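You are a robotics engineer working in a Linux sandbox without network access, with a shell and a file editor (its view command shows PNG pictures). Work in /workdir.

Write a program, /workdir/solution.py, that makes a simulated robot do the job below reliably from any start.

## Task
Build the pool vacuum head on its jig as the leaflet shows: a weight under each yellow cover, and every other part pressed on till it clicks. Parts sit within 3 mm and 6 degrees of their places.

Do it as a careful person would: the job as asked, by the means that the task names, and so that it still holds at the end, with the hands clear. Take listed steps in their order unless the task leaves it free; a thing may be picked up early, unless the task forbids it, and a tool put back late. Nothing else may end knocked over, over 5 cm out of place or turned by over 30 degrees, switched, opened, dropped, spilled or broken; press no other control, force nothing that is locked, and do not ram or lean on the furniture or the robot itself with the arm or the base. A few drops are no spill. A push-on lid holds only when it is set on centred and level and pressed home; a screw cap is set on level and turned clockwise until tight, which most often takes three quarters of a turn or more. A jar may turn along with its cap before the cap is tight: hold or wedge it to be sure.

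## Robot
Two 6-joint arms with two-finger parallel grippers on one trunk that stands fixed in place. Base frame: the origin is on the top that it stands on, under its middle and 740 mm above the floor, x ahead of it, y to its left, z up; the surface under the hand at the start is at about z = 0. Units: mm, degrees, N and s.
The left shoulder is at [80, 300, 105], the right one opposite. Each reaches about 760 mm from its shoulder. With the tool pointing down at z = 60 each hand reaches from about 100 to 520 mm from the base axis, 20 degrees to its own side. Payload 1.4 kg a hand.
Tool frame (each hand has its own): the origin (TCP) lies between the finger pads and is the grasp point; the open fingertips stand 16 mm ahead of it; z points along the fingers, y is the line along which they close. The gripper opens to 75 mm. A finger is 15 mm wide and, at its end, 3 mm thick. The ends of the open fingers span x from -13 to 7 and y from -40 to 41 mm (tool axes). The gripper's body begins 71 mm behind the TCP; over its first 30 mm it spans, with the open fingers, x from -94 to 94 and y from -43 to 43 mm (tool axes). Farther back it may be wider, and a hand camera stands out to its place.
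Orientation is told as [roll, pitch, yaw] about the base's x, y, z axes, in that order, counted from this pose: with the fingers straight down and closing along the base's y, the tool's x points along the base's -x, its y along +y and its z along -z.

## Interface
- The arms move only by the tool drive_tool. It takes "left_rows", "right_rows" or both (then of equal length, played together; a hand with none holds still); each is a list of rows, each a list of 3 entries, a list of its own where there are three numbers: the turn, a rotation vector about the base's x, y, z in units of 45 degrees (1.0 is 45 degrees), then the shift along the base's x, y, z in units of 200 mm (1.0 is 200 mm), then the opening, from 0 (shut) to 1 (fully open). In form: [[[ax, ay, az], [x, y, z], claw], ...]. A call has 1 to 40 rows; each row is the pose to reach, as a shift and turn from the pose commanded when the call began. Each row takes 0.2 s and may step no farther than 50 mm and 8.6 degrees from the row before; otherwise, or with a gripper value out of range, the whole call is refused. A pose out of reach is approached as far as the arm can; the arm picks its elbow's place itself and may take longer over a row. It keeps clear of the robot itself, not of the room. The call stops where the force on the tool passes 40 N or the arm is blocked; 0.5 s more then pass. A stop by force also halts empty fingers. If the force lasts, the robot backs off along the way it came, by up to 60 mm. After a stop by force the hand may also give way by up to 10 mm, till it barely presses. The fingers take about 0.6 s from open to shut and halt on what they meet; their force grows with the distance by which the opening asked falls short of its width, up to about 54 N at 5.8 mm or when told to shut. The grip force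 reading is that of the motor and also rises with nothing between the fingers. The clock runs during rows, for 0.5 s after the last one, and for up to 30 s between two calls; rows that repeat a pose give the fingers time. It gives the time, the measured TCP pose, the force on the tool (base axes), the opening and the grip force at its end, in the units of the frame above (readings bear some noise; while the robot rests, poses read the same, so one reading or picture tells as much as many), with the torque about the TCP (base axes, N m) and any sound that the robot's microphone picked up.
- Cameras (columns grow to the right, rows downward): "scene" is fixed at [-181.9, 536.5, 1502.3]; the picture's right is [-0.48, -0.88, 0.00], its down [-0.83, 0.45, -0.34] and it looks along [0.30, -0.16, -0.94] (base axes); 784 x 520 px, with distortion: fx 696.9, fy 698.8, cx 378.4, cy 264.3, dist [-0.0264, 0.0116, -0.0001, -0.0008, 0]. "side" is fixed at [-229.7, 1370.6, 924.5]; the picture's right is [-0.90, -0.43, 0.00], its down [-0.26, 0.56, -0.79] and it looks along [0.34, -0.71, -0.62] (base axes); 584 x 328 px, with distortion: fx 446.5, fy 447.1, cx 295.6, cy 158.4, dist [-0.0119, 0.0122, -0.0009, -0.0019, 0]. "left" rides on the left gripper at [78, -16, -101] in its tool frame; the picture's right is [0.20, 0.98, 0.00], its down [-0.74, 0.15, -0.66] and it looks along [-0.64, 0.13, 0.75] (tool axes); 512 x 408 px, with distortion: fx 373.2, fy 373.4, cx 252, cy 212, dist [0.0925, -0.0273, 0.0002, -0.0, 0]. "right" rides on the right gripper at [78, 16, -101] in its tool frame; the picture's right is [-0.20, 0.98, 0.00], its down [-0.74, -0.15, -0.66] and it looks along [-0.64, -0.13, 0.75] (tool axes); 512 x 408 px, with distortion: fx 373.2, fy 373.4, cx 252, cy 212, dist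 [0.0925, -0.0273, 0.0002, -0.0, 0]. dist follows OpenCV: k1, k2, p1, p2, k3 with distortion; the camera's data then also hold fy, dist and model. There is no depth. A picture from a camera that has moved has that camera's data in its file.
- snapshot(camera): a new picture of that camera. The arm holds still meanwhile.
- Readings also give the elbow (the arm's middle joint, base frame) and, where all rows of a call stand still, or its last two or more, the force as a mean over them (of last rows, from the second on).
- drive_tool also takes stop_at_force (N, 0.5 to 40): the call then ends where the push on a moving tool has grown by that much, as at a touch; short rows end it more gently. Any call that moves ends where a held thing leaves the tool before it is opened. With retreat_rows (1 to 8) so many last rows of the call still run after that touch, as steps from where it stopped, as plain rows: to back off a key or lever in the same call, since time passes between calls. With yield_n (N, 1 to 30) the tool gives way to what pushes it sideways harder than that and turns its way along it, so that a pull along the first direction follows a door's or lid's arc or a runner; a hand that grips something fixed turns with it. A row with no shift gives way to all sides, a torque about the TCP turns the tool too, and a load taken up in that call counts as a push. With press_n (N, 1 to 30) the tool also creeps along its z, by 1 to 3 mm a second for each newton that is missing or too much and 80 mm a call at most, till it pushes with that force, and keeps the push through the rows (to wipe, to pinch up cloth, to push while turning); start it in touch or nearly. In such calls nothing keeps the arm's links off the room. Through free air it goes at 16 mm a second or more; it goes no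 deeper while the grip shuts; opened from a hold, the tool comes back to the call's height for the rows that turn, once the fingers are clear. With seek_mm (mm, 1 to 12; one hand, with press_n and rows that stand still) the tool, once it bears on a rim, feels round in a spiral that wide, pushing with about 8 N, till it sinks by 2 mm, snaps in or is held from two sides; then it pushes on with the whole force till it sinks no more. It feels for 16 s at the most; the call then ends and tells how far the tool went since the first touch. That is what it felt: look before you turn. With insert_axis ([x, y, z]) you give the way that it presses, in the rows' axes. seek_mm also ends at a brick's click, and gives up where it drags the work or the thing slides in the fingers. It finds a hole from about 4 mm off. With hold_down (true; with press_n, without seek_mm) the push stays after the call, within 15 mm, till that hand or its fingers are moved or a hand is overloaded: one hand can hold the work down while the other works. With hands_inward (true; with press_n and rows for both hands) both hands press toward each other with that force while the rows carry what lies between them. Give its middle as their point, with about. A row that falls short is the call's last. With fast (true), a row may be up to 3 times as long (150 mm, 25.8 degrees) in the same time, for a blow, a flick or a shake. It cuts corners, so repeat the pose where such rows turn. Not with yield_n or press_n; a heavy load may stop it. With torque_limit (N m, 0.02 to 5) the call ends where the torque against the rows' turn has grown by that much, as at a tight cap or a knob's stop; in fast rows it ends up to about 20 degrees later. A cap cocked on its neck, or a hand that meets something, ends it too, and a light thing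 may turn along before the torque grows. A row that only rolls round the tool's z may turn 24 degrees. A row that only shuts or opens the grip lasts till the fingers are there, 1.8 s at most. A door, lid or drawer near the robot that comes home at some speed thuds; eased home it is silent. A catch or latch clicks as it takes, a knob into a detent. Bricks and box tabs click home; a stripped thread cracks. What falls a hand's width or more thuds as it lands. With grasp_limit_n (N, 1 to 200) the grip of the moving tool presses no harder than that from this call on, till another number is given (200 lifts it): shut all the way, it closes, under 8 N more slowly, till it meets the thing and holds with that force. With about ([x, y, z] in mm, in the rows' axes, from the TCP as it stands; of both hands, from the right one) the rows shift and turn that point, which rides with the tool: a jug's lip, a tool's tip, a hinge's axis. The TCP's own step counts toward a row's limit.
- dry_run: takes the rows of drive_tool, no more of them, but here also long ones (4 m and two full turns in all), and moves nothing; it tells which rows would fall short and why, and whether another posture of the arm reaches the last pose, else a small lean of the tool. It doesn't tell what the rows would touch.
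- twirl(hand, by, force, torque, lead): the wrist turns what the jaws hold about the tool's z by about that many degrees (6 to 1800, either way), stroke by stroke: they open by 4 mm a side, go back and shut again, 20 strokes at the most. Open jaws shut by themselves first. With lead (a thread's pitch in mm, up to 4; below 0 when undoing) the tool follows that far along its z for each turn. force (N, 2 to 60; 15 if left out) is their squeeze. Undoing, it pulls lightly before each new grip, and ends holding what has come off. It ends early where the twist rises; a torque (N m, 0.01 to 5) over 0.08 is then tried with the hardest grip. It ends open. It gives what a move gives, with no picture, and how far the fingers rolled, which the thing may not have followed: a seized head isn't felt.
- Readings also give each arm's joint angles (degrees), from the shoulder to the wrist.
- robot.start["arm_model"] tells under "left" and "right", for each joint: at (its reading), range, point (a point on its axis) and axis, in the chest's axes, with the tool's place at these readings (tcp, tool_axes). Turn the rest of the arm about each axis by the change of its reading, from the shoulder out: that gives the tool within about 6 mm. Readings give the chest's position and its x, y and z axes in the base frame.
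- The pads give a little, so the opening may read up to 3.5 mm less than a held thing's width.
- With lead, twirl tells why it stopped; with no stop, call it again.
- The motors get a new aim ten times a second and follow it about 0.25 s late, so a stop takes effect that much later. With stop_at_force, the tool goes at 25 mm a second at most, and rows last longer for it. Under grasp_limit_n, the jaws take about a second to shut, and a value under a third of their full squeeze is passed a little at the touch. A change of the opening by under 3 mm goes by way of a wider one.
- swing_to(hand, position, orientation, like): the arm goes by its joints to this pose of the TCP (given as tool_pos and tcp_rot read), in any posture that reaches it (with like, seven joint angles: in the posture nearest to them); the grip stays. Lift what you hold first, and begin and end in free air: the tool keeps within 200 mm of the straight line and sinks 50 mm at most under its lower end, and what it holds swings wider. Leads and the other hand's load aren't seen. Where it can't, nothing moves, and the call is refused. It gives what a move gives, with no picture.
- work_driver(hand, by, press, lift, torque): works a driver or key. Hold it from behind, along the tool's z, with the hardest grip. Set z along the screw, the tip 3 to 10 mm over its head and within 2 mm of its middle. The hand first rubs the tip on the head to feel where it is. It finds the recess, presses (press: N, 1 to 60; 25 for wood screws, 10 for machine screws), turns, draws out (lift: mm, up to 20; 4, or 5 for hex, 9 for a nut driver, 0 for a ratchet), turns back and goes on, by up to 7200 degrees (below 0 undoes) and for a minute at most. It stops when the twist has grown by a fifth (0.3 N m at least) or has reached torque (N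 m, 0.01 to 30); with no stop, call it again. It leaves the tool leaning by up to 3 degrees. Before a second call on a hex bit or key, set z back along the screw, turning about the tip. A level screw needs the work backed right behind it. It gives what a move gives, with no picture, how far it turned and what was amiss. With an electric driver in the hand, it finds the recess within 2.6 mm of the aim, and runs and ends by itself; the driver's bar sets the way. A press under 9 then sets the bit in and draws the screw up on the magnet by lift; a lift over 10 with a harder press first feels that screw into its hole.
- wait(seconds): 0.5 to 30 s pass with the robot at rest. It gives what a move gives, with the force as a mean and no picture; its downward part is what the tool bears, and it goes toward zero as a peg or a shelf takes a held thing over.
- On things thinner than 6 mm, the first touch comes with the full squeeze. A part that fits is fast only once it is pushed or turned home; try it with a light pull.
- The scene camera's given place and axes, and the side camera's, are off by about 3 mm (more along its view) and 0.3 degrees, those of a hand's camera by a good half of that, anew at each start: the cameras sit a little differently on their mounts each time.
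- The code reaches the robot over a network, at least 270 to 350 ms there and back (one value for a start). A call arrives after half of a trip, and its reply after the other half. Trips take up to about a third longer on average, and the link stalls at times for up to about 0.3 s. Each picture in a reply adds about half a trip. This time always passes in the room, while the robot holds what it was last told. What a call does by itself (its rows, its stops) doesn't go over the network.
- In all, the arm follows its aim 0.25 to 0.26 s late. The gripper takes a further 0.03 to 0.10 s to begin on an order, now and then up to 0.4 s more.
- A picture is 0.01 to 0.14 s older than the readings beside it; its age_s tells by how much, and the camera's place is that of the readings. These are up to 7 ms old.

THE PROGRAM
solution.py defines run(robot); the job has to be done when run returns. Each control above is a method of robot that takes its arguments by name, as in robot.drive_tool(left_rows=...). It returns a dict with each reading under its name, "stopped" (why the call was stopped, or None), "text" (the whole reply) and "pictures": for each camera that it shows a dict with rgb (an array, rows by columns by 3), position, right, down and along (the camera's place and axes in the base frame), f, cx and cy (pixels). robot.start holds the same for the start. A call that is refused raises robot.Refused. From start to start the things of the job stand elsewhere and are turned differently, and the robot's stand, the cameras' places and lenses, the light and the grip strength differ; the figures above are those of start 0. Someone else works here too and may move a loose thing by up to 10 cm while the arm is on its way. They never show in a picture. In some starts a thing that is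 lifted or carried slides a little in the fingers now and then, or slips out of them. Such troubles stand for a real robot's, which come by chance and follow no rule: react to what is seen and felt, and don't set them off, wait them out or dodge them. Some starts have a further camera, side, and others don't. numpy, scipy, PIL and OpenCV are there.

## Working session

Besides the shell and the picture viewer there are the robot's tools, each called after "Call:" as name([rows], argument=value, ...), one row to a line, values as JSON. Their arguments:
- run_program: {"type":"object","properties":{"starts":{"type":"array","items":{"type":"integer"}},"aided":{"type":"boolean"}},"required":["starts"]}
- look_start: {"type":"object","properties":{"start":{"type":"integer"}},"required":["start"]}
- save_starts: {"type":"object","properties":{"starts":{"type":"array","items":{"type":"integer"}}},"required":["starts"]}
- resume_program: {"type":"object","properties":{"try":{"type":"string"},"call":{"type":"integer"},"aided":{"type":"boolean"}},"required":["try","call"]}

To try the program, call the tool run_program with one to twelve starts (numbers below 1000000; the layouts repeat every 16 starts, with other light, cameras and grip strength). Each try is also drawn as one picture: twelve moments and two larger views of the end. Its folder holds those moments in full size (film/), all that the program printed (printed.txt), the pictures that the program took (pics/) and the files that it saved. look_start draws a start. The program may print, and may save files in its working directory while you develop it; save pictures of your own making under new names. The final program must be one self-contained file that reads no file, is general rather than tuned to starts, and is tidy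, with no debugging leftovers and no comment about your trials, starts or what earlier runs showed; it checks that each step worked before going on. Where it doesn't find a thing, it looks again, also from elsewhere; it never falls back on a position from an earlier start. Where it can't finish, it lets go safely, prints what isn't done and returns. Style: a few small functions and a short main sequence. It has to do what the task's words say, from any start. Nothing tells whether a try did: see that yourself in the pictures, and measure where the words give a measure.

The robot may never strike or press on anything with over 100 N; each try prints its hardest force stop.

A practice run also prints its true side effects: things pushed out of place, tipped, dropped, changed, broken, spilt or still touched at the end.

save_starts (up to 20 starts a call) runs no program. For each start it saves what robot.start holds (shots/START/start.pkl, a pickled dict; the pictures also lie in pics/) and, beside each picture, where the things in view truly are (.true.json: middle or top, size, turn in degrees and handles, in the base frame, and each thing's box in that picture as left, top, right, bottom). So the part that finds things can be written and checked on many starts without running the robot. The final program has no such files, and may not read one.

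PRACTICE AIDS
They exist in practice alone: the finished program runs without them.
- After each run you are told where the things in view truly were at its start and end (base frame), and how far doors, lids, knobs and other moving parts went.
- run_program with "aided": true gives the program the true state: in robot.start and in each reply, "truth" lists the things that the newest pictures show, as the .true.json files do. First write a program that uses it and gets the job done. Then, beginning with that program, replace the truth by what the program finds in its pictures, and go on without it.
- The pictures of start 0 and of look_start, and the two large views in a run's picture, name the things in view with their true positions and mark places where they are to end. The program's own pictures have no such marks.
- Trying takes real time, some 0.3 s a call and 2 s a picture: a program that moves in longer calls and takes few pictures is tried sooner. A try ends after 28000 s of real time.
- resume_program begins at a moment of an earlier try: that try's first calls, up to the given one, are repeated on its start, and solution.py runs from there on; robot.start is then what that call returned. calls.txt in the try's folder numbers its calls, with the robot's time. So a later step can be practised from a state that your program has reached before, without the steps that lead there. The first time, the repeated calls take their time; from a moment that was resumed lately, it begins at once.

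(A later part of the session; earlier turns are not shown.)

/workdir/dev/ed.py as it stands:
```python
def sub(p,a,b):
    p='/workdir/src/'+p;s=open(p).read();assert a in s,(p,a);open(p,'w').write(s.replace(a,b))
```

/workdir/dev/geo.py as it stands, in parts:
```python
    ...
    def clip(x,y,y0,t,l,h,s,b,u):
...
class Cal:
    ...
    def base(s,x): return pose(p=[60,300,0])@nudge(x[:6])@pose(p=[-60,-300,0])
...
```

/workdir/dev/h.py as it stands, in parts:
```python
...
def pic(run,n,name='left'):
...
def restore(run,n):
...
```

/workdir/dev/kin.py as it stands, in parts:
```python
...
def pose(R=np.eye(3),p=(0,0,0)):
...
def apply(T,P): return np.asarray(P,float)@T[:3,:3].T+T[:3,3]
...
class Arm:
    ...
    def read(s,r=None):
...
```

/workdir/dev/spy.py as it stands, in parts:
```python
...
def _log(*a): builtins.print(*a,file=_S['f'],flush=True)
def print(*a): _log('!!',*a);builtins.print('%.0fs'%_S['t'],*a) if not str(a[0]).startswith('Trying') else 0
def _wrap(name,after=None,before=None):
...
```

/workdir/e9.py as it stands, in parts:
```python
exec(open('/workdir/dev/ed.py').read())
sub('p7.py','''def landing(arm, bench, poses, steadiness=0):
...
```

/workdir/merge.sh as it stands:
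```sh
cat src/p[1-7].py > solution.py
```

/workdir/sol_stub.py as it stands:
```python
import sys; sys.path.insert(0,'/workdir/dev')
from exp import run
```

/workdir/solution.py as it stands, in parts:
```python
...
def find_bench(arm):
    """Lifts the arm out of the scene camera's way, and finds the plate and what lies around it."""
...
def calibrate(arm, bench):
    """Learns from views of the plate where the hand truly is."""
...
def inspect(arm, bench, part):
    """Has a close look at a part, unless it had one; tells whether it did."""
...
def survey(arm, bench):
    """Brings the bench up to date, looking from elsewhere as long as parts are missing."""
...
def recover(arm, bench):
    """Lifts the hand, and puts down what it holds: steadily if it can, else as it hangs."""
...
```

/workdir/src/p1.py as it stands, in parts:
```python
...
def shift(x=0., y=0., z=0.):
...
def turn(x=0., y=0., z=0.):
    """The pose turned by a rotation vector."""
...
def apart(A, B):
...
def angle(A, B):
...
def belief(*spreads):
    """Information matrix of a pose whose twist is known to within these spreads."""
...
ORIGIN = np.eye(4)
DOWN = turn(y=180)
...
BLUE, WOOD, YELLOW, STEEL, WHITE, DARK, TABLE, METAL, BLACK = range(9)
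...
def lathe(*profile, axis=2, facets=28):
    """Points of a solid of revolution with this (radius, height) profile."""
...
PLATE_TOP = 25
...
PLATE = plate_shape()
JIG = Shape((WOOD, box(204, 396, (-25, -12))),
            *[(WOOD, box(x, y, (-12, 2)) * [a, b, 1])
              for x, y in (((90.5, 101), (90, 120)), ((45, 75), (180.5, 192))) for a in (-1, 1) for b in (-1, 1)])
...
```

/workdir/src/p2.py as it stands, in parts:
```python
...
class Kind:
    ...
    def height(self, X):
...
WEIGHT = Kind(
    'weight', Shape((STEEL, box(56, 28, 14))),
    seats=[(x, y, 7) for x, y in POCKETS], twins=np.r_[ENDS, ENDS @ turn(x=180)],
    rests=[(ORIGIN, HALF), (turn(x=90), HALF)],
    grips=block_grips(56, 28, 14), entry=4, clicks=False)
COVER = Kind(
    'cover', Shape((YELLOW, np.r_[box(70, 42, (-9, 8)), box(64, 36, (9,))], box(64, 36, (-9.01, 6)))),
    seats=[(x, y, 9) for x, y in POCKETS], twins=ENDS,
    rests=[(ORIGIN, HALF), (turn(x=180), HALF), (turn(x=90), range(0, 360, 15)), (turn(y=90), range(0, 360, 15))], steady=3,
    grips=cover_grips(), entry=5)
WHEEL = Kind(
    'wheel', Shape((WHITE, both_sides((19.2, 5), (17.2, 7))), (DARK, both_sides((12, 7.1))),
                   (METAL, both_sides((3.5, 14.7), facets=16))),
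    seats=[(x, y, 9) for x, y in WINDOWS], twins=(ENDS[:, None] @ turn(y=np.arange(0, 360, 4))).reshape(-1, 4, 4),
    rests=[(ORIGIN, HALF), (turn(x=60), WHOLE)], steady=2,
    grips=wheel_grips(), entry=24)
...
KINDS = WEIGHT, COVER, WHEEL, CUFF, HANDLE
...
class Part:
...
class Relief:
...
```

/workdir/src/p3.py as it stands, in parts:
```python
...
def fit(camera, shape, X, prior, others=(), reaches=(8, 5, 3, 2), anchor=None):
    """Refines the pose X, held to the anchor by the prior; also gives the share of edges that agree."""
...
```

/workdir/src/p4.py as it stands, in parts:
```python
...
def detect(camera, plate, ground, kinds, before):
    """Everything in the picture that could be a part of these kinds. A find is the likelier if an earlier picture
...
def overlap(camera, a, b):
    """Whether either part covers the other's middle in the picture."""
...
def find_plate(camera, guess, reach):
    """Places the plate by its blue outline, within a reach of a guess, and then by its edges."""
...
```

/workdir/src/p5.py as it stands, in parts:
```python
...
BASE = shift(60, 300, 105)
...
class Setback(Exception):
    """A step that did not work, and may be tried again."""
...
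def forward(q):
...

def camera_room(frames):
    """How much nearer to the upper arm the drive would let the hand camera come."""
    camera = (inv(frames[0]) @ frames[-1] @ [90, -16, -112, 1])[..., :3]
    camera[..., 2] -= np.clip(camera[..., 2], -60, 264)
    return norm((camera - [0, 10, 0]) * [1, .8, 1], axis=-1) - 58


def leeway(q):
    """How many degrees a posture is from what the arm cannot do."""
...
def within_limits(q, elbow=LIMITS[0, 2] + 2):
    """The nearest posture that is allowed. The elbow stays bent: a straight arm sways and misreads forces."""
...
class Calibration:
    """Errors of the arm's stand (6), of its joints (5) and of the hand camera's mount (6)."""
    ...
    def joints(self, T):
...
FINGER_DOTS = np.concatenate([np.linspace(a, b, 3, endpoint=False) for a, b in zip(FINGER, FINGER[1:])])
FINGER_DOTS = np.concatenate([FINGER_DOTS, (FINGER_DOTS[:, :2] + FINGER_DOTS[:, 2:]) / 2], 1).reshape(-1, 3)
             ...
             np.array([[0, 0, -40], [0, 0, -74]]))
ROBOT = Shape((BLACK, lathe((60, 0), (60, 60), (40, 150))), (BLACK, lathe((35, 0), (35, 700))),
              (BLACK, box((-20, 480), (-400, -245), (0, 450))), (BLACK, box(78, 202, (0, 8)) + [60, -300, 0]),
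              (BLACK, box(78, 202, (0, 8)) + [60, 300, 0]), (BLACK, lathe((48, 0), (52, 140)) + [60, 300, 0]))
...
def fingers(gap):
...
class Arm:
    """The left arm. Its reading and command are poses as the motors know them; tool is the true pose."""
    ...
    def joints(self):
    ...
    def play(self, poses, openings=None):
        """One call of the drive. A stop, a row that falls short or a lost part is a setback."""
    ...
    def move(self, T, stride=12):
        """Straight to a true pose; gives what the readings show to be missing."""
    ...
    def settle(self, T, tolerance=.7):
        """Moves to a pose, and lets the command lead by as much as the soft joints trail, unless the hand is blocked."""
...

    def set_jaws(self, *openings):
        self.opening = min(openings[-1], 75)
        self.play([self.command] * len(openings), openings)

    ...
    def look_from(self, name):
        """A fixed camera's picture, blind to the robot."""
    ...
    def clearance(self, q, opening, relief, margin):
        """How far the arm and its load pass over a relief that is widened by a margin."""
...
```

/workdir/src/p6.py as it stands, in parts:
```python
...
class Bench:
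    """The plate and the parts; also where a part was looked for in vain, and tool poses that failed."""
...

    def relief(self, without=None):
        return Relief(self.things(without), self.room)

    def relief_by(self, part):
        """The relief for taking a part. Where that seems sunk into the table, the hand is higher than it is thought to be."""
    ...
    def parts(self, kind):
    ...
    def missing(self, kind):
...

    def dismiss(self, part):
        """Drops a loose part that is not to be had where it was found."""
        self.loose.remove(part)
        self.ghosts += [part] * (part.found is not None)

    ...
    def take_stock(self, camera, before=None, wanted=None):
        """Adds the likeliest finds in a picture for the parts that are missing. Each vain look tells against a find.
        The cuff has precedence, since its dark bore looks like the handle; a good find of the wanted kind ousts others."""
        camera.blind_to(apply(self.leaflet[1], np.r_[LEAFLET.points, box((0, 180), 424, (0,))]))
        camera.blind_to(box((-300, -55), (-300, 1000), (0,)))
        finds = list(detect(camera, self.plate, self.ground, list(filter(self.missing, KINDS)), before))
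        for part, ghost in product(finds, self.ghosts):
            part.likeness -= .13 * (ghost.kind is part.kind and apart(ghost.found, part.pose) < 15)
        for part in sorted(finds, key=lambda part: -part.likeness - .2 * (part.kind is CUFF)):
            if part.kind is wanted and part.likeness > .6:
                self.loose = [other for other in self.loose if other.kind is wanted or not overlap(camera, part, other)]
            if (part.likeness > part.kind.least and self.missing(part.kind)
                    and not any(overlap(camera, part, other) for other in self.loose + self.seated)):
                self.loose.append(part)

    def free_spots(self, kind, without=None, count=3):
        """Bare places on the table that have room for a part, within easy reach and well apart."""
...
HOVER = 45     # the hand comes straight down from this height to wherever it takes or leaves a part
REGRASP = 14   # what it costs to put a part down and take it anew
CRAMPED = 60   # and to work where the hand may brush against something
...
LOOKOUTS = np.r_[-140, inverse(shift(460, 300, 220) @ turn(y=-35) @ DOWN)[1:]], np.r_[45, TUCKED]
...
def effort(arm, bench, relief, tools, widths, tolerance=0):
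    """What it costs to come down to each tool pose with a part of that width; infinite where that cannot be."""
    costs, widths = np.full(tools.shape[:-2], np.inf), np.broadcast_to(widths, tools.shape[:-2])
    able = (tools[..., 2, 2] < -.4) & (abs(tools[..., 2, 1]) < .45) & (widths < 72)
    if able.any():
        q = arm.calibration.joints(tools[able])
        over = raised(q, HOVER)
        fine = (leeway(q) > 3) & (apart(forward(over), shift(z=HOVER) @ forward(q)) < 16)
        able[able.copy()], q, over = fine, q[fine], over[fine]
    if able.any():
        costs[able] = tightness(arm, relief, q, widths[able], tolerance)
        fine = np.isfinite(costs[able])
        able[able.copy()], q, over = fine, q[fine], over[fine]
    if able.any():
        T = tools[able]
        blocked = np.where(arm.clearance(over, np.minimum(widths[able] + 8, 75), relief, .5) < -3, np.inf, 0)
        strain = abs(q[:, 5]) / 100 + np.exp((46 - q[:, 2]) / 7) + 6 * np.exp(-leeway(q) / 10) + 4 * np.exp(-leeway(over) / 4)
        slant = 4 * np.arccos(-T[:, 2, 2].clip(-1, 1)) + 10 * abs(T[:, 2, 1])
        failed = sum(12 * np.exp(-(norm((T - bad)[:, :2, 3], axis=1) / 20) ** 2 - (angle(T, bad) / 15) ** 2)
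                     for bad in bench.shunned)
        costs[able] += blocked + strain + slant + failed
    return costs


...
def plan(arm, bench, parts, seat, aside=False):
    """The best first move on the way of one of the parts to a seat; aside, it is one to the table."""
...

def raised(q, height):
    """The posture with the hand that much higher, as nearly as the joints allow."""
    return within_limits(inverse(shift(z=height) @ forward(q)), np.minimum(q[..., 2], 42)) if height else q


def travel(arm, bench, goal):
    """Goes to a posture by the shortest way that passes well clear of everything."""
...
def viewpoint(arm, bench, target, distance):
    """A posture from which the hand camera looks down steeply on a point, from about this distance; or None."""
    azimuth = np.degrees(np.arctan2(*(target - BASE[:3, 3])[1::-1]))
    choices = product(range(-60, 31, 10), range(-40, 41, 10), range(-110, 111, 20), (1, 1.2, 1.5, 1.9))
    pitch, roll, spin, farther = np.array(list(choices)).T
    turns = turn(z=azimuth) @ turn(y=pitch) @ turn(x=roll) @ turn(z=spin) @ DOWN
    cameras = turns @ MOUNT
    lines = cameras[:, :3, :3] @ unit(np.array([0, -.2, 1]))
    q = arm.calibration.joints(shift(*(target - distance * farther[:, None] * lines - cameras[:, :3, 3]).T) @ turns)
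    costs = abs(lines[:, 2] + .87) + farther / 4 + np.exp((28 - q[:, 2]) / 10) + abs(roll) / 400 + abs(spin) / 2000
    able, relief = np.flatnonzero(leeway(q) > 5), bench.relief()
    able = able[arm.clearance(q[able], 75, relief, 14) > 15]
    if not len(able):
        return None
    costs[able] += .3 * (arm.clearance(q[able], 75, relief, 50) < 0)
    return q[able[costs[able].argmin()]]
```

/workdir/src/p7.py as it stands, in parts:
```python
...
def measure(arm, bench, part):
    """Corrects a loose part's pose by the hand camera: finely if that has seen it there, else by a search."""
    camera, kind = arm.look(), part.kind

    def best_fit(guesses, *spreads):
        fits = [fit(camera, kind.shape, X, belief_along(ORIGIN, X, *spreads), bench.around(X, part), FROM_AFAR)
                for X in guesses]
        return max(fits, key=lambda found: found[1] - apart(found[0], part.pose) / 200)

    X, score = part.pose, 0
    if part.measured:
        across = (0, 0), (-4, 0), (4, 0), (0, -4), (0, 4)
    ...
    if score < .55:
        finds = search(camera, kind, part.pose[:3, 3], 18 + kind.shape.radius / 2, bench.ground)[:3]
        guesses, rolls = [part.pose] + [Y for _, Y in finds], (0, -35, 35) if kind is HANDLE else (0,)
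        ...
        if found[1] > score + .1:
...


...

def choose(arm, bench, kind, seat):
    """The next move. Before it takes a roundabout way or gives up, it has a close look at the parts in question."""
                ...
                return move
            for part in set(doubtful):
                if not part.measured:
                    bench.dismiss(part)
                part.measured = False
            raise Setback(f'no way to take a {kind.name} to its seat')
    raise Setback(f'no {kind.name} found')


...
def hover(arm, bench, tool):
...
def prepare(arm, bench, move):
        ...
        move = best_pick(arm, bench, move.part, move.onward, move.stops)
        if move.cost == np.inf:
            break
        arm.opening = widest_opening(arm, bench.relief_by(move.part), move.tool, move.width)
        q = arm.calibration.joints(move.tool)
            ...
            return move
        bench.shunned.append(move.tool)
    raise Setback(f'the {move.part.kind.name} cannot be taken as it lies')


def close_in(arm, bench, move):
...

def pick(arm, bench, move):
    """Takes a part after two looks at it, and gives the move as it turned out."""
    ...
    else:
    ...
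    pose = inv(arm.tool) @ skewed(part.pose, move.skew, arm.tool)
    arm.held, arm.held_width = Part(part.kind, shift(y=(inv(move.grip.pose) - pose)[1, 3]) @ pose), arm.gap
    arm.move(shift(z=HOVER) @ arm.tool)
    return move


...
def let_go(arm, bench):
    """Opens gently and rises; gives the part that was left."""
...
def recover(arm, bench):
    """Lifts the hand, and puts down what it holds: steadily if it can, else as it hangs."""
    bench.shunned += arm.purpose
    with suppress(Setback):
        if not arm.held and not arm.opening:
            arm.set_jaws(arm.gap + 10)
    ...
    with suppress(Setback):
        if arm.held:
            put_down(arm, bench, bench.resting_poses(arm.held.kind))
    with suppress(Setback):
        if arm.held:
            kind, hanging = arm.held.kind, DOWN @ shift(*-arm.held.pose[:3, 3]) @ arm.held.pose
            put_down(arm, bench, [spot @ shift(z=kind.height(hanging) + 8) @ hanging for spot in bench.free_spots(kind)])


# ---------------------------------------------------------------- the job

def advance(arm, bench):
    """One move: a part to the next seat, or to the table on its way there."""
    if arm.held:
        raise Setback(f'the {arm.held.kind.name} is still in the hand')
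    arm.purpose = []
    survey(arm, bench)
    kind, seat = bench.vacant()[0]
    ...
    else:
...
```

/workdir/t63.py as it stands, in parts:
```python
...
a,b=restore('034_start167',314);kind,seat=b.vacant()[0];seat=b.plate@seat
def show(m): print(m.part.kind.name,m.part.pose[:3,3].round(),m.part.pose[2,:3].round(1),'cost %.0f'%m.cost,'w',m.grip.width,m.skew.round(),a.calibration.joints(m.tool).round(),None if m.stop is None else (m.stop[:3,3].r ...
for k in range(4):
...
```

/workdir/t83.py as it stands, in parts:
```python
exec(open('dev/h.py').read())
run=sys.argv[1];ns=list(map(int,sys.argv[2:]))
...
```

```bash
cd /workdir; cat > t84.py <<'E'
exec(open('dev/h.py').read())
def fake_arm():
    a=Arm.__new__(Arm);a.calibration=Calibration();a.gap=a.opening=75;a.held=None;return a
for d in sorted(glob.glob('runs/0[34]*_start*'))[::-1][int(sys.argv[1])::2][:26]:
    run=d[5:]
    if not os.path.exists(f'{d}/pics/004_scene.png') or run[:3]>'040': continue
    class R:
        def snapshot(s,camera): return {'pictures':{'scene':pic(run,4,'scene')}}
    a=fake_arm();a.robot=R();a.reading=forward(LOOKOUTS[0]);cam=a.look_from('scene')
    plate=find_plate(cam,shift(300,350,PLATE_TOP),210);plate,sc=fit(cam,PLATE,plate,belief(10,10,.1,.1,.1,3),[(JIG,plate)],(5,3,2))
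    b=Bench(cam,plate);b.take_stock(cam,cam);o=[]
    for p in sorted(detect(cam,plate,b.ground,[WEIGHT],None),key=lambda p:-p.likeness):
        if all(apart(p.pose,x.pose)>30 for x in o): o.append(p)
    print(run,[round(float(p.likeness),2) for p in o[:6]],[b.missing(k) for k in KINDS],flush=True)
E
python - <<'E'
exec(open('/workdir/dev/ed.py').read())
sub('p5.py',"""(BLACK, lathe((35, 0), (35, 700))),
""","""(BLACK, np.r_[lathe((35, 100)), lathe((45, 700)) - [150, 0, 0]]),
""")
sub('p5.py','''    def set_jaws(self, *openings):''','''    def ease(self):
        """Turns the hand where it is, off the end of any joint; from there the drive would move it no other way."""
        eased = forward(within_limits(self.joints))
        if angle(eased, self.reading) > .5:
            self.play([shift(*(self.command - eased)[:3, 3]) @ eased])

    def set_jaws(self, *openings):''')
sub('p6.py','''            if (part.likeness > part.kind.least and self.missing(part.kind)
                    and not any(overlap(camera, part, other) for other in self.loose + self.seated)):
''','''            rivals = self.loose + [other for other in self.seated if (part.kind, other.kind) != (COVER, WEIGHT)]
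            if (part.likeness > part.kind.least and self.missing(part.kind)
                    and not any(overlap(camera, part, other) for other in rivals)):
''')
sub('p6.py','''def raised(q, height):''','''def hooking(arm, bench, part):
    """A tool pose in which the shut fingers bear on a part, over its far edge if they can, and the shift that draws it in."""
    relief, points = bench.relief_by(part), apply(part.pose, part.kind.shape.points)
    choices = product(range(-45, 46, 15), range(20, 71, 5), range(-120, 121, 20), range(-8, 45, 4))
    heading, tilt, roll, beyond = np.array(list(choices)).T
    frames = shift(*part.pose[:3, 3]) @ turn(z=azimuth_of(part.pose[:3, 3]) + heading)
    tools = frames @ shift(beyond, 0, 100) @ turn(y=-tilt) @ turn(z=roll) @ DOWN @ shift(z=-16)
    dots = apply(tools, np.r_[FINGER_DOTS, FINGER_DOTS * [1, -1, 1]])
    tools = shift(z=-(dots[..., 2] - Relief([(part.kind.shape, part.pose)]).at(dots)).min(1)) @ tools
    ways, q = -DRAW * frames[:, :3, 0], arm.calibration.joints(tools)
    costs = (tools @ [0, 0, 16, 1])[:, 2] - beyond / 4 + tilt / 4 + abs(heading) / 10 + abs(roll) / 60 + np.exp((42 - q[:, 2]) / 7)
    for index in np.argsort(np.where(leeway(q) > 3, costs, np.inf))[:np.sum(leeway(q) > 3)]:
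        steps = shift(*np.outer(ways[index], np.linspace(0, 1, 5)))
        if (relief.at(apply(steps, points)).max() < max(points[:, 2].min(), 0) + 4
                and arm.clearance(arm.calibration.joints(steps @ tools[index]), 0, relief, 2).min() > 3):
            return tools[index], steps[-1]
    raise Setback(f'the {part.kind.name} is out of reach')


def raised(q, height):''')
sub('p6.py','''    azimuth = np.degrees(np.arctan2(*(target - BASE[:3, 3])[1::-1]))
''','')
sub('p6.py','''    turns = turn(z=azimuth) @ turn(y=pitch)''','''    turns = turn(z=azimuth_of(target)) @ turn(y=pitch)''')
sub('p5.py','''def camera_room(frames):''','''def azimuth_of(point):
    """The direction in which a point lies from the arm's base."""
    return np.degrees(np.arctan2(*(point - BASE[:3, 3])[1::-1]))


def camera_room(frames):''')
sub('p6.py','''REGRASP = 14 ''','''DRAW = 60      # a part that lies far out is first drawn in by this much
REGRASP = 14 ''')
sub('p7.py','''            for part in set(doubtful):
                if not part.measured:
                    bench.dismiss(part)
                part.measured = False
            raise Setback(f'no way to take a {kind.name} to its seat')
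''','''            farthest = max(bench.parts(kind), key=lambda part: apart(part.pose, BASE))
            with suppress(Setback):
                if farthest.measured and apart(farthest.pose, BASE) > 500:
                    draw_in(arm, bench, farthest)
            for part in bench.parts(kind):
                bench.dismiss(part)
            raise Setback(f'no way to take a {kind.name} to its seat')
''')
sub('p7.py','''        if move.cost == np.inf:
            break
        arm.opening = widest''','''        if move.cost == np.inf:
            raise Setback(f'the {move.part.kind.name} cannot be taken as it lies')
        arm.opening = widest''')
sub('p7.py','''        bench.shunned.append(move.tool)
    raise Setback(f'the {move.part.kind.name} cannot be taken as it lies')
''','''        bench.shunned.append(move.tool)
    bench.dismiss(move.part)
    raise Setback(f'the drive does not let the arm get to the {move.part.kind.name}')
''')
sub('p7.py','''def pick(arm, bench, move):''','''def draw_in(arm, bench, part):
    """Draws a part that no grip reaches over the table with the shut fingers."""
    arm.opening = 40
    hover(arm, bench, hooking(arm, bench, part)[0])
    measure(arm, bench, part)
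    tool, way = hooking(arm, bench, part)
    arm.opening = 0
    hover(arm, bench, tool)
    arm.settle(shift(z=10) @ tool, 1)
    arm.move(shift(z=-4) @ tool)
    arm.move(way @ shift(z=-4) @ tool)
    arm.move(shift(z=HOVER) @ arm.tool)


def lift(arm, bench):
    """Lifts the held part. From far out it comes in low first, if there is room, so that it stays in reach should it drop."""
    inward = turn(z=azimuth_of(arm.tool[:3, 3])) @ [-DRAW, 0, 18, 0]
    way = shift(*np.outer(inward[:3], [1 / 3, 2 / 3, 1])) @ arm.tool
    if apart(arm.tool, BASE) > 650 and arm.clearance(arm.calibration.joints(way), arm.gap, bench.relief(), 4).min() > 0:
        arm.move(way[-1])
    arm.move(shift(z=HOVER) @ arm.tool)


def pick(arm, bench, move):''')
sub('p7.py','''@ pose), arm.gap
    arm.move(shift(z=HOVER) @ arm.tool)
''','''@ pose), arm.gap
    lift(arm, bench)
''')
sub('p7.py','''    """Lifts the hand, and puts down what it holds: steadily if it can, else as it hangs."""
    bench.shunned += arm.purpose
    with suppress(Setback):
''','''    """Lifts the hand, and puts down what it holds: steadily if it can, else as it hangs, at the worst right below."""
    bench.shunned += arm.purpose
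    with suppress(Setback):
        arm.ease()
    with suppress(Setback):
''')
sub('p7.py','''@ hanging for spot in bench.free_spots(kind)])
''','''@ hanging for spot in bench.free_spots(kind)])
    with suppress(Setback):
        if arm.held:
            arm.move(shift(z=min(0, 2 - arm.clearance(arm.joints, arm.gap, bench.relief(), .5))) @ arm.tool)
    with suppress(Setback):
        if arm.held:
            bench.loose.append(let_go(arm, bench))
''')
sub('p7.py','''    if arm.held:
        raise Setback(f'the {arm.held.kind.name} is still in the hand')
    arm.purpose = []
''','''    arm.purpose = []
''')
E
(python t84.py 0 > /tmp/w0.txt 2>&1 &) ; cat > t85.py <<'E'
exec(open('dev/h.py').read())
run=[d[5:] for d in sorted(glob.glob('runs/03*_start*')) if int(d.split('start')[1])%16==1 and glob.glob(d+'/b*.pkl')][-1];print(run)
a,b=restore(run,0);b.loose=[]
for kind,rest,at in ((WEIGHT,ORIGIN,(667,57)),(WHEEL,turn(x=60),(664,688)),(WHEEL,turn(x=60),(690,700)),(COVER,ORIGIN,(680,20)),(WHEEL,ORIGIN,(670,700))):
  for yaw in (0,60,130,220):
    p=Part(kind,shift(*at,kind.height(rest))@turn(z=yaw)@rest);b.loose=[p];t=time.time()
    c=plan(a,b,[p],b.plate@shift(*kind.seats[0])).cost;t=time.time()
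    try:
        T,w=hooking(a,b,p);tip=apply(T,[0,0,16])
        print(kind.name,at,yaw,'r %.0f cost %.0f'%(norm(np.subtract(at,[60,300])),c),'beyond %.0f z %.0f tilt %.0f'%(norm(tip[:2]-at),tip[2],np.degrees(np.arccos(-T[2,2]))),a.calibration.joints(T).round(),w[:3,3].round(),'%.1fs'%(time.time()-t))
    except Setback as e: print(kind.name,at,yaw,'cost %.0f'%c,e,'%.1fs'%(time.time()-t))
print(b.plate[:3,3])
E
python t85.py; cat /tmp/w0.txt
```

```text
038_start3217
weight (667, 57) 0 r 654 cost 31 beyond 16 z 18 tilt 50 [ 24.  65.  38.  29. 103.  14.] [-60.   7.  -0.] 2.3s
weight (667, 57) 60 r 654 cost 56 beyond 20 z 15 tilt 50 [ 24.  67.  35.  30. 103.  14.] [-60.   7.  -0.] 1.7s
weight (667, 57) 130 r 654 cost inf beyond 16 z 18 tilt 50 [ 24.  65.  38.  29. 103.  14.] [-60.   7.  -0.] 2.4s
weight (667, 57) 220 r 654 cost inf beyond 16 z 18 tilt 50 [ 24.  65.  38.  29. 103.  14.] [-60.   7.  -0.] 2.5s
wheel (664, 688) 0 r 718 cost inf beyond 32 z 23 tilt 65 [-35.  74.  37.   8.  61. -93.] [-60.  -3.  -0.] 0.3s
wheel (664, 688) 60 r 718 cost inf beyond 44 z 25 tilt 70 [-35.  76.  37.   0.  60. -90.] [-60.  -3.  -0.] 0.2s
wheel (664, 688) 130 r 718 cost inf beyond 40 z 26 tilt 70 [-35.  74.  40.  -1.  60. -90.] [-60.  -3.  -0.] 0.3s
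wheel (664, 688) 220 r 718 cost inf beyond 36 z 22 tilt 65 [-35.  76.  34.  10.  61. -93.] [-60.  -3.  -0.] 0.3s
wheel (690, 700) 0 r 746 cost inf beyond 8 z 27 tilt 65 [-37.  71.  42.   7.  59. -94.] [-60.  -3.  -0.] 0.4s
wheel (690, 700) 60 r 746 cost inf beyond 4 z 28 tilt 70 [-37.  73.  42.  -1.  58. -91.] [-60.  -3.  -0.] 0.4s
wheel (690, 700) 130 r 746 cost inf beyond 8 z 25 tilt 65 [-37.  71.  42.   7.  59. -94.] [-60.  -3.  -0.] 0.2s
wheel (690, 700) 220 r 746 cost inf beyond 12 z 27 tilt 70 [-36.  77.  35.   2.  59. -91.] [-60.  -3.  -0.] 0.3s
cover (680, 20) 0 r 680 cost 47 beyond 40 z 18 tilt 55 [ 25.  68.  42.  20. 115. 102.] [-60.  -6.  -0.] 0.2s
cover (680, 20) 60 r 680 cost inf beyond 40 z 13 tilt 55 [ 25.  68.  42.  19. 115. 102.] [-60.  -6.  -0.] 0.3s
cover (680, 20) 130 r 680 cost 51 beyond 40 z 16 tilt 55 [ 25.  68.  42.  20. 115. 102.] [-60.  -6.  -0.] 0.2s
cover (680, 20) 220 r 680 cost inf beyond 40 z 20 tilt 55 [ 25.  68.  42.  20. 115. 102.] [-60.  -6.  -0.] 0.6s
wheel (670, 700) 0 r 729 cost inf beyond 24 z 33 tilt 60 [ -33.   74.   34.   13.   78. -105.] [-57. -19.  -0.] 0.2s
wheel (670, 700) 60 r 729 cost inf beyond 28 z 33 tilt 65 [ -36.   76.   34.    9.   60. -113.] [-60.  -3.  -0.] 0.2s
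wheel (670, 700) 130 r 729 cost inf beyond 24 z 33 tilt 60 [ -33.   74.   33.   13.   78. -105.] [-57. -19.  -0.] 0.2s
wheel (670, 700) 220 r 729 cost inf beyond 24 z 35 tilt 65 [ -37.   74.   38.    8.   60. -113.] [-60.  -3.  -0.] 0.2s
[315.73 351.39  25.  ]
040_start223 [0.86, 0.86, 0.83, 0.71, 0.57, 0.5] [0, 0, 0, 0, 0]
040_start219 [0.9, 0.88, 0.87, 0.73, 0.52, 0.5] [0, 0, 0, 0, 0]
040_start217 [0.8, 0.7, 0.67, 0.64, 0.52, 0.51] [0, 0, 0, 0, 0]
040_start215 [0.87, 0.86, 0.84, 0.78, 0.51, 0.49] [0, 0, 0, 0, 0]
040_start213 [0.88, 0.81, 0.76, 0.75, 0.56, 0.54] [0, 0, 0, 0, 0]
040_start209 [0.96, 0.88, 0.84, 0.82, 0.55, 0.44] [0, 0, 0, 0, 0]
039_start205 [0.93, 0.89, 0.86, 0.81, 0.52, 0.46] [0, 0, 0, 0, 0]
039_start190 [0.94, 0.89, 0.87, 0.79, 0.57, 0.47] [0, 0, 0, 0, 0]
039_start179 [0.9, 0.88, 0.85, 0.82, 0.57, 0.55] [0, 0, 0, 0, 0]
038_start3217 [0.91, 0.85, 0.85, 0.84, 0.57, 0.45] [0, 0, 0, 0, 0]
038_start189 [0.76, 0.72, 0.68, 0.68, 0.55, 0.52] [0, 0, 0, 0, 0]
```

```bash
cd /workdir; python - <<'E'
exec(open('/workdir/dev/ed.py').read())
sub('p6.py','''- beyond / 4 + tilt / 4 + abs(heading) / 10 + abs(roll) / 60 + np.exp((42 - q[:, 2]) / 7)
    for index in np.argsort(np.where(leeway(q) > 3, costs, np.inf))[:np.sum(leeway(q) > 3)]:
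''','''- beyond.clip(max=16) / 3 + tilt / 3 + abs(heading) / 10 + np.exp((40 - q[:, 2]) / 7)
    for index in sorted(np.flatnonzero(leeway(q) > 3), key=lambda index: costs[index]):
''')
sub('p2.py',"entry=4, clicks=False)","entry=4, least=.52, clicks=False)")
E
python t85.py | cut -c1-150 | awk 'NR%2==0'; cat /tmp/w0.txt | tail -n +12
cat > dev/exp4.py <<'E'
exec(open('/workdir/dev/lib.py').read())
exec(open('/workdir/dev/spy.py').read())
_product=product
def _steep(on):
    globals()['product']=(lambda *a,**k:_product(*[range(60,71,5) if isinstance(x,range) and x==range(20,71,5) else x for x in a],**k)) if on else _product
_hk=hooking
def hooking(a,b,p):
    T,w=_hk(a,b,p);tip=apply(T,[0,0,16]);_log('   hook beyond %.0f z %.0f tilt %.0f'%(norm(tip[:2]-p.pose[:2,3]),tip[2],np.degrees(np.arccos(-T[2,2]))),a.calibration.joints(T).round(),w[:3,3].round());return T,w
def _one(arm,bench,kind,steep):
    part=max(bench.parts(kind),key=lambda p:apart(p.pose,BASE)) if isinstance(kind,Kind) else kind
    part.measured=False;inspect(arm,bench,part);X=part.pose;_steep(steep);_S['lags']=[]
    _log('DRAW',part.kind.name,X[:3,3].round(),X[2,:3].round(2),'r %.0f'%apart(X,BASE))
    draw_in(arm,bench,part);_log('   lags',*_S['lags'])
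    bench.loose.remove(part);travel(arm,bench,LOOKOUTS[0]);bench.take_stock(arm.look_from('scene'),bench.first_picture)
    new=min(bench.parts(part.kind),key=lambda p:apart(p.pose,X));_log('   NOW',new.pose[:3,3].round(),new.pose[2,:3].round(2),'r %.0f'%apart(new.pose,BASE))
    return new
def _run(robot):
    arm=Arm(robot);bench=find_bench(arm);calibrate(arm,bench);survey(arm,bench)
    for kind,steep in (WEIGHT,0),(COVER,1),(WHEEL,0):
        try:
            p=_one(arm,bench,kind,steep)
            if kind is WHEEL: _one(arm,bench,p,1)
        except Setback as e:
            _log('setback',e);recover(arm,bench)
E
printf "import sys; sys.path.insert(0,'/workdir/dev')\nfrom exp4 import run\n" > solution.py; pkill -f t84.py
```

```text
weight (667, 57) 0 r 654 cost 31 beyond 16 z 18 tilt 50 [ 24.  65.  38.  29. 103.  14.] [-60.   7.  -0.] 1.5s
weight (667, 57) 130 r 654 cost inf beyond 16 z 18 tilt 50 [ 24.  65.  38.  29. 103.  14.] [-60.   7.  -0.] 1.5s
wheel (664, 688) 0 r 718 cost inf beyond 32 z 23 tilt 65 [-35.  74.  37.   8.  61. -93.] [-60.  -3.  -0.] 0.3s
wheel (664, 688) 130 r 718 cost inf beyond 32 z 24 tilt 65 [-35.  74.  37.   8.  61. -93.] [-60.  -3.  -0.] 0.3s
wheel (690, 700) 0 r 746 cost inf beyond 16 z 28 tilt 70 [-36.  79.  31.   4.  59. -91.] [-60.  -3.  -0.] 0.2s
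wheel (690, 700) 130 r 746 cost inf beyond 8 z 25 tilt 65 [-37.  71.  42.   7.  59. -94.] [-60.  -3.  -0.] 0.3s
cover (680, 20) 0 r 680 cost 47 beyond 40 z 18 tilt 55 [ 25.  68.  42.  20. 115. 102.] [-60.  -6.  -0.] 0.3s
cover (680, 20) 130 r 680 cost 51 beyond 40 z 16 tilt 55 [ 25.  68.  42.  20. 115. 102.] [-60.  -6.  -0.] 0.2s
wheel (670, 700) 0 r 729 cost inf beyond 24 z 33 tilt 60 [ -33.   74.   34.   13.   78. -105.] [-57. -19.  -0.] 0.2s
wheel (670, 700) 130 r 729 cost inf beyond 24 z 33 tilt 60 [ -33.   74.   33.   13.   78. -105.] [-57. -19.  -0.] 0.2s
[315.73 351.39  25.  ]
038_start185 [0.91, 0.84, 0.82, 0.81, 0.63, 0.59] [0, 0, 0, 0, 0]
038_start183 [0.92, 0.92, 0.89, 0.84, 0.5, 0.47] [0, 0, 1, 0, 0]
038_start179 [0.9, 0.88, 0.85, 0.82, 0.57, 0.55] [0, 0, 0, 0, 0]
038_start177 [0.92, 0.89, 0.88, 0.82, 0.58, 0.51] [0, 0, 0, 0, 0]
035_start3249 [0.92, 0.92, 0.92, 0.85, 0.55, 0.52] [0, 0, 0, 0, 0]
035_start3217 [0.91, 0.85, 0.85, 0.84, 0.57, 0.45] [0, 0, 0, 0, 0]
034_start3217 [0.91, 0.85, 0.85, 0.84, 0.57, 0.45] [0, 0, 0, 0, 0]
034_start174 [0.9, 0.87, 0.84, 0.77, 0.6, 0.56] [0, 0, 0, 0, 0]
034_start171 [0.89, 0.85, 0.82, 0.68, 0.61, 0.58] [0, 0, 0, 0, 0]
034_start168 [0.81, 0.8, 0.76, 0.73, 0.57, 0.54] [0, 0, 0, 0, 0]
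034_start164 [0.89, 0.83, 0.8, 0.8, 0.54, 0.45] [0, 0, 0, 0, 0]
033_start3281 [0.84, 0.83, 0.83, 0.78, 0.6, 0.59] [0, 0, 0, 0, 0]
033_start3249 [0.92, 0.92, 0.92, 0.84, 0.55, 0.52] [0, 0, 0, 0, 0]
```

Call:
run_program(starts=[209,213,214])

```text
start 209: the program ran to its end; ended at 143 s after 52 calls; force stops 0; side effects: none; picture: runs/043_start209/film.png
truly, at the start (base frame, mm): steel weight middle [345.0, 104.0, 7.0], turned -78.0 degrees; steel weight middle [444.0, 87.0, 7.0], turned 134.0 degrees; steel weight middle [593.0, -37.0, 7.0], turned -98.0 degrees; steel weight middle [207.0, 47.0, 7.0], turned 53.0 degrees; vacuum wheel middle [625.0, 711.0, 18.0], turned 72.0 degrees; vacuum wheel middle [360.0, 683.0, 27.0], turned 105.0 degrees; vacuum wheel middle [490.0, 818.0, 18.0], turned -71.0 degrees; vacuum wheel middle [372.0, 584.0, 18.0], turned 158.0 degrees; vacuum wheel middle [213.0, 610.0, 18.0], turned -125.0 degrees; vacuum wheel middle [641.0, 647.0, 18.0], turned -1.0 degrees; vacuum wheel middle [391.0, 826.0, 18.0], turned 148.0 degrees; vacuum wheel middle [478.0, 477.0, 18.0], turned -104.0 degrees; weight cover middle [364.0, -46.0, 9.0], turned -28.0 degrees; weight cover middle [470.0, 190.0, 9.0], turned -93.0 degrees; weight cover middle [469.0, 317.0, 9.0], turned 167.0 degrees; weight cover middle [451.0, -43.0, 9.0], turned -91.0 degrees
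truly, at the end (base frame, mm): steel weight middle [345.0, 104.0, 7.0], turned -78.0 degrees; steel weight middle [444.0, 87.0, 7.0], turned 134.0 degrees; steel weight middle [545.0, -6.0, 7.0], turned -99.0 degrees; steel weight middle [207.0, 47.0, 7.0], turned 53.0 degrees; vacuum wheel middle [625.0, 711.0, 18.0], turned 72.0 degrees; vacuum wheel middle [360.0, 683.0, 27.0], turned 105.0 degrees; vacuum wheel middle [490.0, 818.0, 18.0], turned -71.0 degrees; vacuum wheel middle [372.0, 584.0, 18.0], turned 158.0 degrees; vacuum wheel middle [213.0, 610.0, 18.0], turned -125.0 degrees; vacuum wheel middle [641.0, 647.0, 18.0], turned -1.0 degrees; vacuum wheel middle [391.0, 826.0, 18.0], turned 148.0 degrees; vacuum wheel middle [478.0, 477.0, 18.0], turned -104.0 degrees; weight cover middle [364.0, -46.0, 9.0], turned -28.0 degrees; weight cover middle [470.0, 190.0, 9.0], turned -93.0 degrees; weight cover middle [469.0, 317.0, 9.0], turned 167.0 degrees; weight cover middle [446.0, 15.0, 9.0], turned -89.0 degrees

start 213: the program ran to its end; ended at 189 s after 74 calls; force stops 0; side effects: none; picture: runs/043_start213/film.png
truly, at the start (base frame, mm): steel weight middle [166.0, 191.0, 7.0], turned 172.0 degrees; steel weight middle [119.0, 2.0, 7.0], turned 174.0 degrees; steel weight middle [614.0, 46.0, 7.0], turned -151.0 degrees; steel weight middle [490.0, 15.0, 7.0], turned -73.0 degrees; vacuum wheel middle [310.0, 569.0, 18.0], turned -165.0 degrees; vacuum wheel middle [486.0, 826.0, 18.0], turned -47.0 degrees; vacuum wheel middle [368.0, 802.0, 18.0], turned -58.0 degrees; vacuum wheel middle [111.0, 625.0, 18.0], turned -17.0 degrees; vacuum wheel middle [206.0, 605.0, 18.0], turned 63.0 degrees; vacuum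 wheel middle [205.0, 781.0, 18.0], turned -101.0 degrees; vacuum wheel middle [554.0, 627.0, 18.0], turned 104.0 degrees; vacuum wheel middle [394.0, 572.0, 18.0], turned -140.0 degrees; weight cover middle [478.0, 285.0, 9.0], turned -97.0 degrees; weight cover middle [368.0, 71.0, 9.0], turned -145.0 degrees; weight cover middle [267.0, 73.0, 9.0], turned -66.0 degrees; weight cover middle [533.0, -67.0, 9.0], turned -8.0 degrees
truly, at the end (base frame, mm): steel weight middle [166.0, 191.0, 7.0], turned 172.0 degrees; steel weight middle [119.0, 2.0, 7.0], turned 174.0 degrees; steel weight middle [563.0, 59.0, 7.0], turned -151.0 degrees; steel weight middle [490.0, 15.0, 7.0], turned -73.0 degrees; vacuum wheel middle [310.0, 569.0, 18.0], turned -165.0 degrees; vacuum wheel middle [458.0, 785.0, 14.0], turned 9.0 degrees; vacuum wheel middle [368.0, 802.0, 18.0], turned -58.0 degrees; vacuum wheel middle [111.0, 625.0, 18.0], turned -17.0 degrees; vacuum wheel middle [206.0, 605.0, 18.0], turned 63.0 degrees; vacuum wheel middle [205.0, 781.0, 18.0], turned -101.0 degrees; vacuum wheel middle [554.0, 627.0, 18.0], turned 104.0 degrees; vacuum wheel middle [394.0, 572.0, 18.0], turned -140.0 degrees; weight cover middle [478.0, 285.0, 9.0], turned -97.0 degrees; weight cover middle [368.0, 71.0, 9.0], turned -145.0 degrees; weight cover middle [267.0, 73.0, 9.0], turned -66.0 degrees; weight cover middle [485.0, -45.0, 9.0], turned -8.0 degrees

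start 214: the program ran to its end; ended at 166 s after 67 calls; force stops 0; side effects: none; picture: runs/043_start214/film.png
truly, at the start (base frame, mm): steel weight middle [150.0, 94.0, 7.0], turned 144.0 degrees; steel weight middle [276.0, 62.0, 7.0], turned -69.0 degrees; steel weight middle [557.0, -9.0, 7.0], turned 38.0 degrees; steel weight middle [401.0, 138.0, 7.0], turned -29.0 degrees; vacuum wheel middle [168.0, 569.0, 18.0], turned -34.0 degrees; vacuum wheel middle [602.0, 750.0, 18.0], turned 148.0 degrees; vacuum wheel middle [345.0, 776.0, 28.0], turned -40.0 degrees; vacuum wheel middle [123.0, 664.0, 18.0], turned -88.0 degrees; vacuum wheel middle [210.0, 663.0, 18.0], turned 87.0 degrees; vacuum wheel middle [414.0, 612.0, 18.0], turned -94.0 degrees; vacuum wheel middle [582.0, 664.0, 18.0], turned -48.0 degrees; vacuum wheel middle [227.0, 855.0, 18.0], turned -169.0 degrees; weight cover middle [466.0, 348.0, 9.0], turned -69.0 degrees; weight cover middle [461.0, 241.0, 9.0], turned 21.0 degrees; weight cover middle [480.0, 60.0, 9.0], turned 175.0 degrees; weight cover middle [566.0, 106.0, 9.0], turned 106.0 degrees
truly, at the end (base frame, mm): steel weight middle [150.0, 94.0, 7.0], turned 144.0 degrees; steel weight middle [276.0, 62.0, 7.0], turned -69.0 degrees; steel weight middle [503.0, -23.0, 7.0], turned 37.0 degrees; steel weight middle [401.0, 138.0, 7.0], turned -29.0 degrees; vacuum wheel middle [168.0, 569.0, 18.0], turned -34.0 degrees; vacuum wheel middle [539.0, 734.0, 14.0], turned 18.0 degrees; vacuum wheel middle [345.0, 776.0, 28.0], turned -40.0 degrees; vacuum wheel middle [123.0, 664.0, 18.0], turned -88.0 degrees; vacuum wheel middle [210.0, 663.0, 18.0], turned 87.0 degrees; vacuum wheel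 middle [414.0, 612.0, 18.0], turned -94.0 degrees; vacuum wheel middle [582.0, 664.0, 18.0], turned -48.0 degrees; vacuum wheel middle [227.0, 855.0, 18.0], turned -169.0 degrees; weight cover middle [466.0, 348.0, 9.0], turned -69.0 degrees; weight cover middle [461.0, 241.0, 9.0], turned 21.0 degrees; weight cover middle [480.0, 60.0, 9.0], turned 175.0 degrees; weight cover middle [564.0, 107.0, 9.0], turned 106.0 degrees
```

```bash
cd /workdir; sh merge.sh; for d in runs/043*; do echo $d; grep -v "^  #\|inspected\|found\|^cal" $d/out.txt | cut -c1-200; done
```

```text
runs/043_start209
52s cpu 13 call 20 survey [0, 0, 0, 0, 0] seated 0
DRAW weight [588. -35.   5.] [-0.03 -0.01  1.  ] r 633
   hook beyond 40 z 4 tilt 35 [  34.   64.   41.   41.   82. -108.] [-41.  44.  -0.]
   hook beyond 40 z 2 tilt 40 [27. 63. 48. 30. 86. 98.] [-51.  32.  -0.]
   lags 2.0 -1.1 3.5 5.0 -3.4
   NOW [539.  -2.   7.] [0. 0. 1.] r 574
DRAW cover [446. -41.   8.] [0.   0.01 1.  ] r 524
   hook beyond 44 z 12 tilt 60 [29. 46. 84.  8. 42. 24.] [-4. 60. -0.]
   hook beyond 44 z 12 tilt 60 [29. 46. 83.  8. 42. 24.] [-4. 60. -0.]
   lags 1.3 -0.3 -1.2 4.2 4.8 -2.7
   NOW [441.  19.   9.] [0. 0. 1.] r 483
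DRAW wheel [620. 709.  18.] [-0.    0.05  1.  ] r 699
setback the wheel is out of reach
real 17:41:50 17:44:07
runs/043_start213
49s cpu 14 call 16 survey [0, 0, 0, 0, 0] seated 0
DRAW weight [610.  47.   5.] [0.02 0.   1.  ] r 614
   hook beyond 32 z 6 tilt 45 [ 30.  66.  38.  37. 106. -28.] [-59.  10.  -0.]
  look x2 moved 1.8 0.1
   hook beyond 28 z 10 tilt 45 [ 31.  63.  44.  34. 107. -47.] [-59.  10.  -0.]
   lags 2.2 -1.8 -1.2 0.9 6.2 -1.7
   NOW [563.  59.   7.] [0. 0. 1.] r 567
DRAW cover [532. -67.   7.] [-0.   -0.01  1.  ] r 605
   hook beyond 44 z 10 tilt 60 [ 45.  54.  76.  -4. 111. -71.] [-55.  23.  -0.]
   hook beyond 44 z 9 tilt 60 [ 45.  54.  76.  -4. 111. -71.] [-55.  24.  -0.]
   lags 1.6 -0.4 2.5 4.8 -3.5
   NOW [485. -47.   9.] [0. 0. 1.] r 557
DRAW wheel [479. 825.  17.] [0.02 0.1  0.99] r 678
   hook beyond 40 z 28 tilt 60 [-52.  67.  44.  13.  91.  57.] [-37. -47.  -0.]
   hook beyond 32 z 28 tilt 55 [-52.  70.  35.  25.  91.  57.] [-38. -47.  -0.]
   lags 1.4 -0.8 0.2 -2.3 -0.9 3.9 11.9 -1.0
   NOW [495. 788.  15.] [0.   0.87 0.5 ] r 660
DRAW wheel [491. 787.  13.] [0.06 0.85 0.52] r 657
   hook beyond 36 z 15 tilt 60 [ -51.   62.   58.   16.   52. -111.] [-60.  -4.  -0.]
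   hook beyond 44 z 14 tilt 60 [ -51.   64.   55.   17.   52. -111.] [-60.  -4.  -0.]
   lags 2.0 -0.2 6.3 11.7 -2.1
   NOW [456. 784.  15.] [0.   0.87 0.5 ] r 632
real 17:41:50 17:44:44
runs/043_start214
55s cpu 16 call 20 survey [0, 0, 0, 0, 0] seated 0
DRAW weight [563.  -8.   5.] [ 0.02 -0.01  1.  ] r 598
   hook beyond 28 z 7 tilt 30 [ 31.  62.  38.  59. 110. 101.] [-58. -14.  -0.]
   hook beyond 24 z 8 tilt 30 [ 32.  61.  40.  59. 110. 101.] [-58. -14.  -0.]
   lags 1.5 -1.0 3.7 3.7 -2.8
   NOW [512. -26.   7.] [0. 0. 1.] r 566
DRAW cover [572. 109.   8.] [0.01 0.   1.  ] r 555
   hook beyond 12 z 22 tilt 60 [ 16.  31. 110. -19.  85.  38.] [-56.  21.  -0.]
   hook beyond 12 z 22 tilt 60 [ 16.  31. 110. -20.  85.  38.] [-56.  21.  -0.]
   lags 1.6 -0.6 3.1 -0.8 -1.7
   NOW [573. 105.   9.] [0. 0. 1.] r 557
DRAW wheel [605. 748.  19.] [ 0.01 -0.07  1.  ] r 711
   hook beyond 36 z 25 tilt 55 [-41.  72.  35.  19. 101. 107.] [-35. -49.  -0.]
   hook beyond 24 z 30 tilt 55 [-44.  71.  37.  18.  86.  97.] [-46. -38.  -0.]
   lags 0.9 3.5 4.6 -2.2
   NOW [578. 763.  15.] [0.   0.87 0.5 ] r 700
DRAW wheel [577. 760.  12.] [-0.02  0.85  0.53] r 698
   hook beyond 32 z 17 tilt 60 [-46.  67.  48.   5.  86.  77.] [-45. -40.  -0.]
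   hook beyond 32 z 17 tilt 60 [-46.  68.  48.   6.  86.  77.] [-45. -40.  -0.]
   lags 2.0 0.2 4.4 11.7 -2.0
   NOW [543. 735.  15.] [0.   0.87 0.5 ] r 657
real 17:41:51 17:44:35
```

```bash
cd /workdir; python - <<'E'
exec(open('/workdir/dev/ed.py').read())
sub('p7.py','''            farthest = max(bench.parts(kind), key=lambda part: apart(part.pose, BASE))
            with suppress(Setback):
                if farthest.measured and apart(farthest.pose, BASE) > 500:
                    draw_in(arm, bench, farthest)
            for part in bench.parts(kind):
                bench.dismiss(part)
''','''            shake_up(arm, bench, kind)
''')
sub('p7.py','''def choose(arm, bench, kind, seat):''','''def shake_up(arm, bench, kind):
    """Where no part of a kind can be taken, draws the farthest in; else drops the least likely and has the rest seen anew."""
    farthest = max(bench.parts(kind), key=lambda part: apart(part.pose, BASE))
    if farthest.measured and apart(farthest.pose, BASE) > 500:
        with suppress(Setback):
            draw_in(arm, bench, farthest)
            bench.dismiss(farthest)
            return
    for rank, part in enumerate(sorted(bench.parts(kind), key=lambda part: part.likeness)):
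        if rank == 0 or not part.measured:
            bench.dismiss(part)
        part.measured = False


def choose(arm, bench, kind, seat):''')
sub('p6.py','''        failed = sum(12 * np.exp(-(norm((T - bad)[:, :2, 3], axis=1) / 20) ** 2 - (angle(T, bad) / 15) ** 2)
                     for bad in bench.shunned)
        costs[able] += blocked + strain + slant + failed
''','''        costs[able] += blocked + strain + slant + bench.distrust(T)
''')
sub('p6.py','''    def dismiss(self, part):''','''    def distrust(self, tools):
        """What it costs that these tool poses are like some that failed."""
        return sum(12 * np.exp(-(norm((tools - bad)[:, :2, 3], axis=1) / 20) ** 2 - (angle(tools, bad) / 15) ** 2)
                   for bad in self.shunned)

    def dismiss(self, part):''')
sub('p6.py','''    costs = (tools @ [0, 0, 16, 1])[:, 2] - beyond.clip(max=16) / 3 + tilt / 3 + abs(heading) / 10 + np.exp((40 - q[:, 2]) / 7)
''','''    costs = ((tools @ [0, 0, 16, 1])[:, 2] - beyond.clip(max=16) / 3 + tilt / 3 + abs(heading) / 10
             + np.exp((40 - q[:, 2]) / 7) + bench.distrust(tools))
''')
sub('p6.py','''            rivals = self.loose + [other for other in self.seated if (part.kind, other.kind) != (COVER, WEIGHT)]
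''','''            rivals = self.loose + [other for other in self.seated if (other.kind is COVER) == (part.kind is COVER)]
''')
sub('p6.py','''detect(camera, self.plate, self.ground, list''','''detect(camera, self.plate, self.footing(), list''')
sub('p7.py','''kind.shape.radius / 2, bench.ground)''','''kind.shape.radius / 2, bench.footing())''')
sub('p6.py','''    def relief(self, without=None):''','''    def footing(self):
        """The relief of what a loose part can lie on."""
        return Relief([(COVER.shape, part.pose) for part in self.seated if part.kind is COVER], self.ground)

    def relief(self, without=None):''')
sub('p6.py','''        The cuff has precedence, since its dark bore looks like the handle; a good find of the wanted kind ousts others."""''',
'''        The cuff has precedence, since its dark bore looks like the handle; a good find of the wanted kind ousts others.
        A cover may lie on a seated part of another kind, and such a part on a seated cover."""''')
E
cat >> dev/spy.py <<'E'
_wrap('draw_in',lambda r,arm,b,p:_log('   DRAWN lags',*_S['lags']),lambda arm,b,p:(_S.update(lags=[]),_log('DRAW',p.kind.name,p.pose[:3,3].round(),p.pose[2,:3].round(2))))
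_wrap('lift',lambda r,arm,b:len(_S['lags'])>1 and _log('   lifted inward',*_S['lags']),lambda *a:_S.update(lags=[]))
E
sh merge.sh; python -c "import solution"; awk 'length>130' solution.py; python t85.py | cut -c1-150 | awk 'NR%4==0'; cp -r src src_bak10; cp sol_stub.py solution.py
```

```text
weight (667, 57) 130 r 654 cost inf beyond 16 z 18 tilt 50 [ 24.  65.  38.  29. 103.  14.] [-60.   7.  -0.] 1.6s
wheel (664, 688) 130 r 718 cost inf beyond 32 z 24 tilt 65 [-35.  74.  37.   8.  61. -93.] [-60.  -3.  -0.] 0.2s
wheel (690, 700) 130 r 746 cost inf beyond 8 z 25 tilt 65 [-37.  71.  42.   7.  59. -94.] [-60.  -3.  -0.] 0.3s
cover (680, 20) 130 r 680 cost 51 beyond 40 z 16 tilt 55 [ 25.  68.  42.  20. 115. 102.] [-60.  -6.  -0.] 0.2s
wheel (670, 700) 130 r 729 cost inf beyond 24 z 33 tilt 60 [ -33.   74.   33.   13.   78. -105.] [-57. -19.  -0.] 0.2s
```

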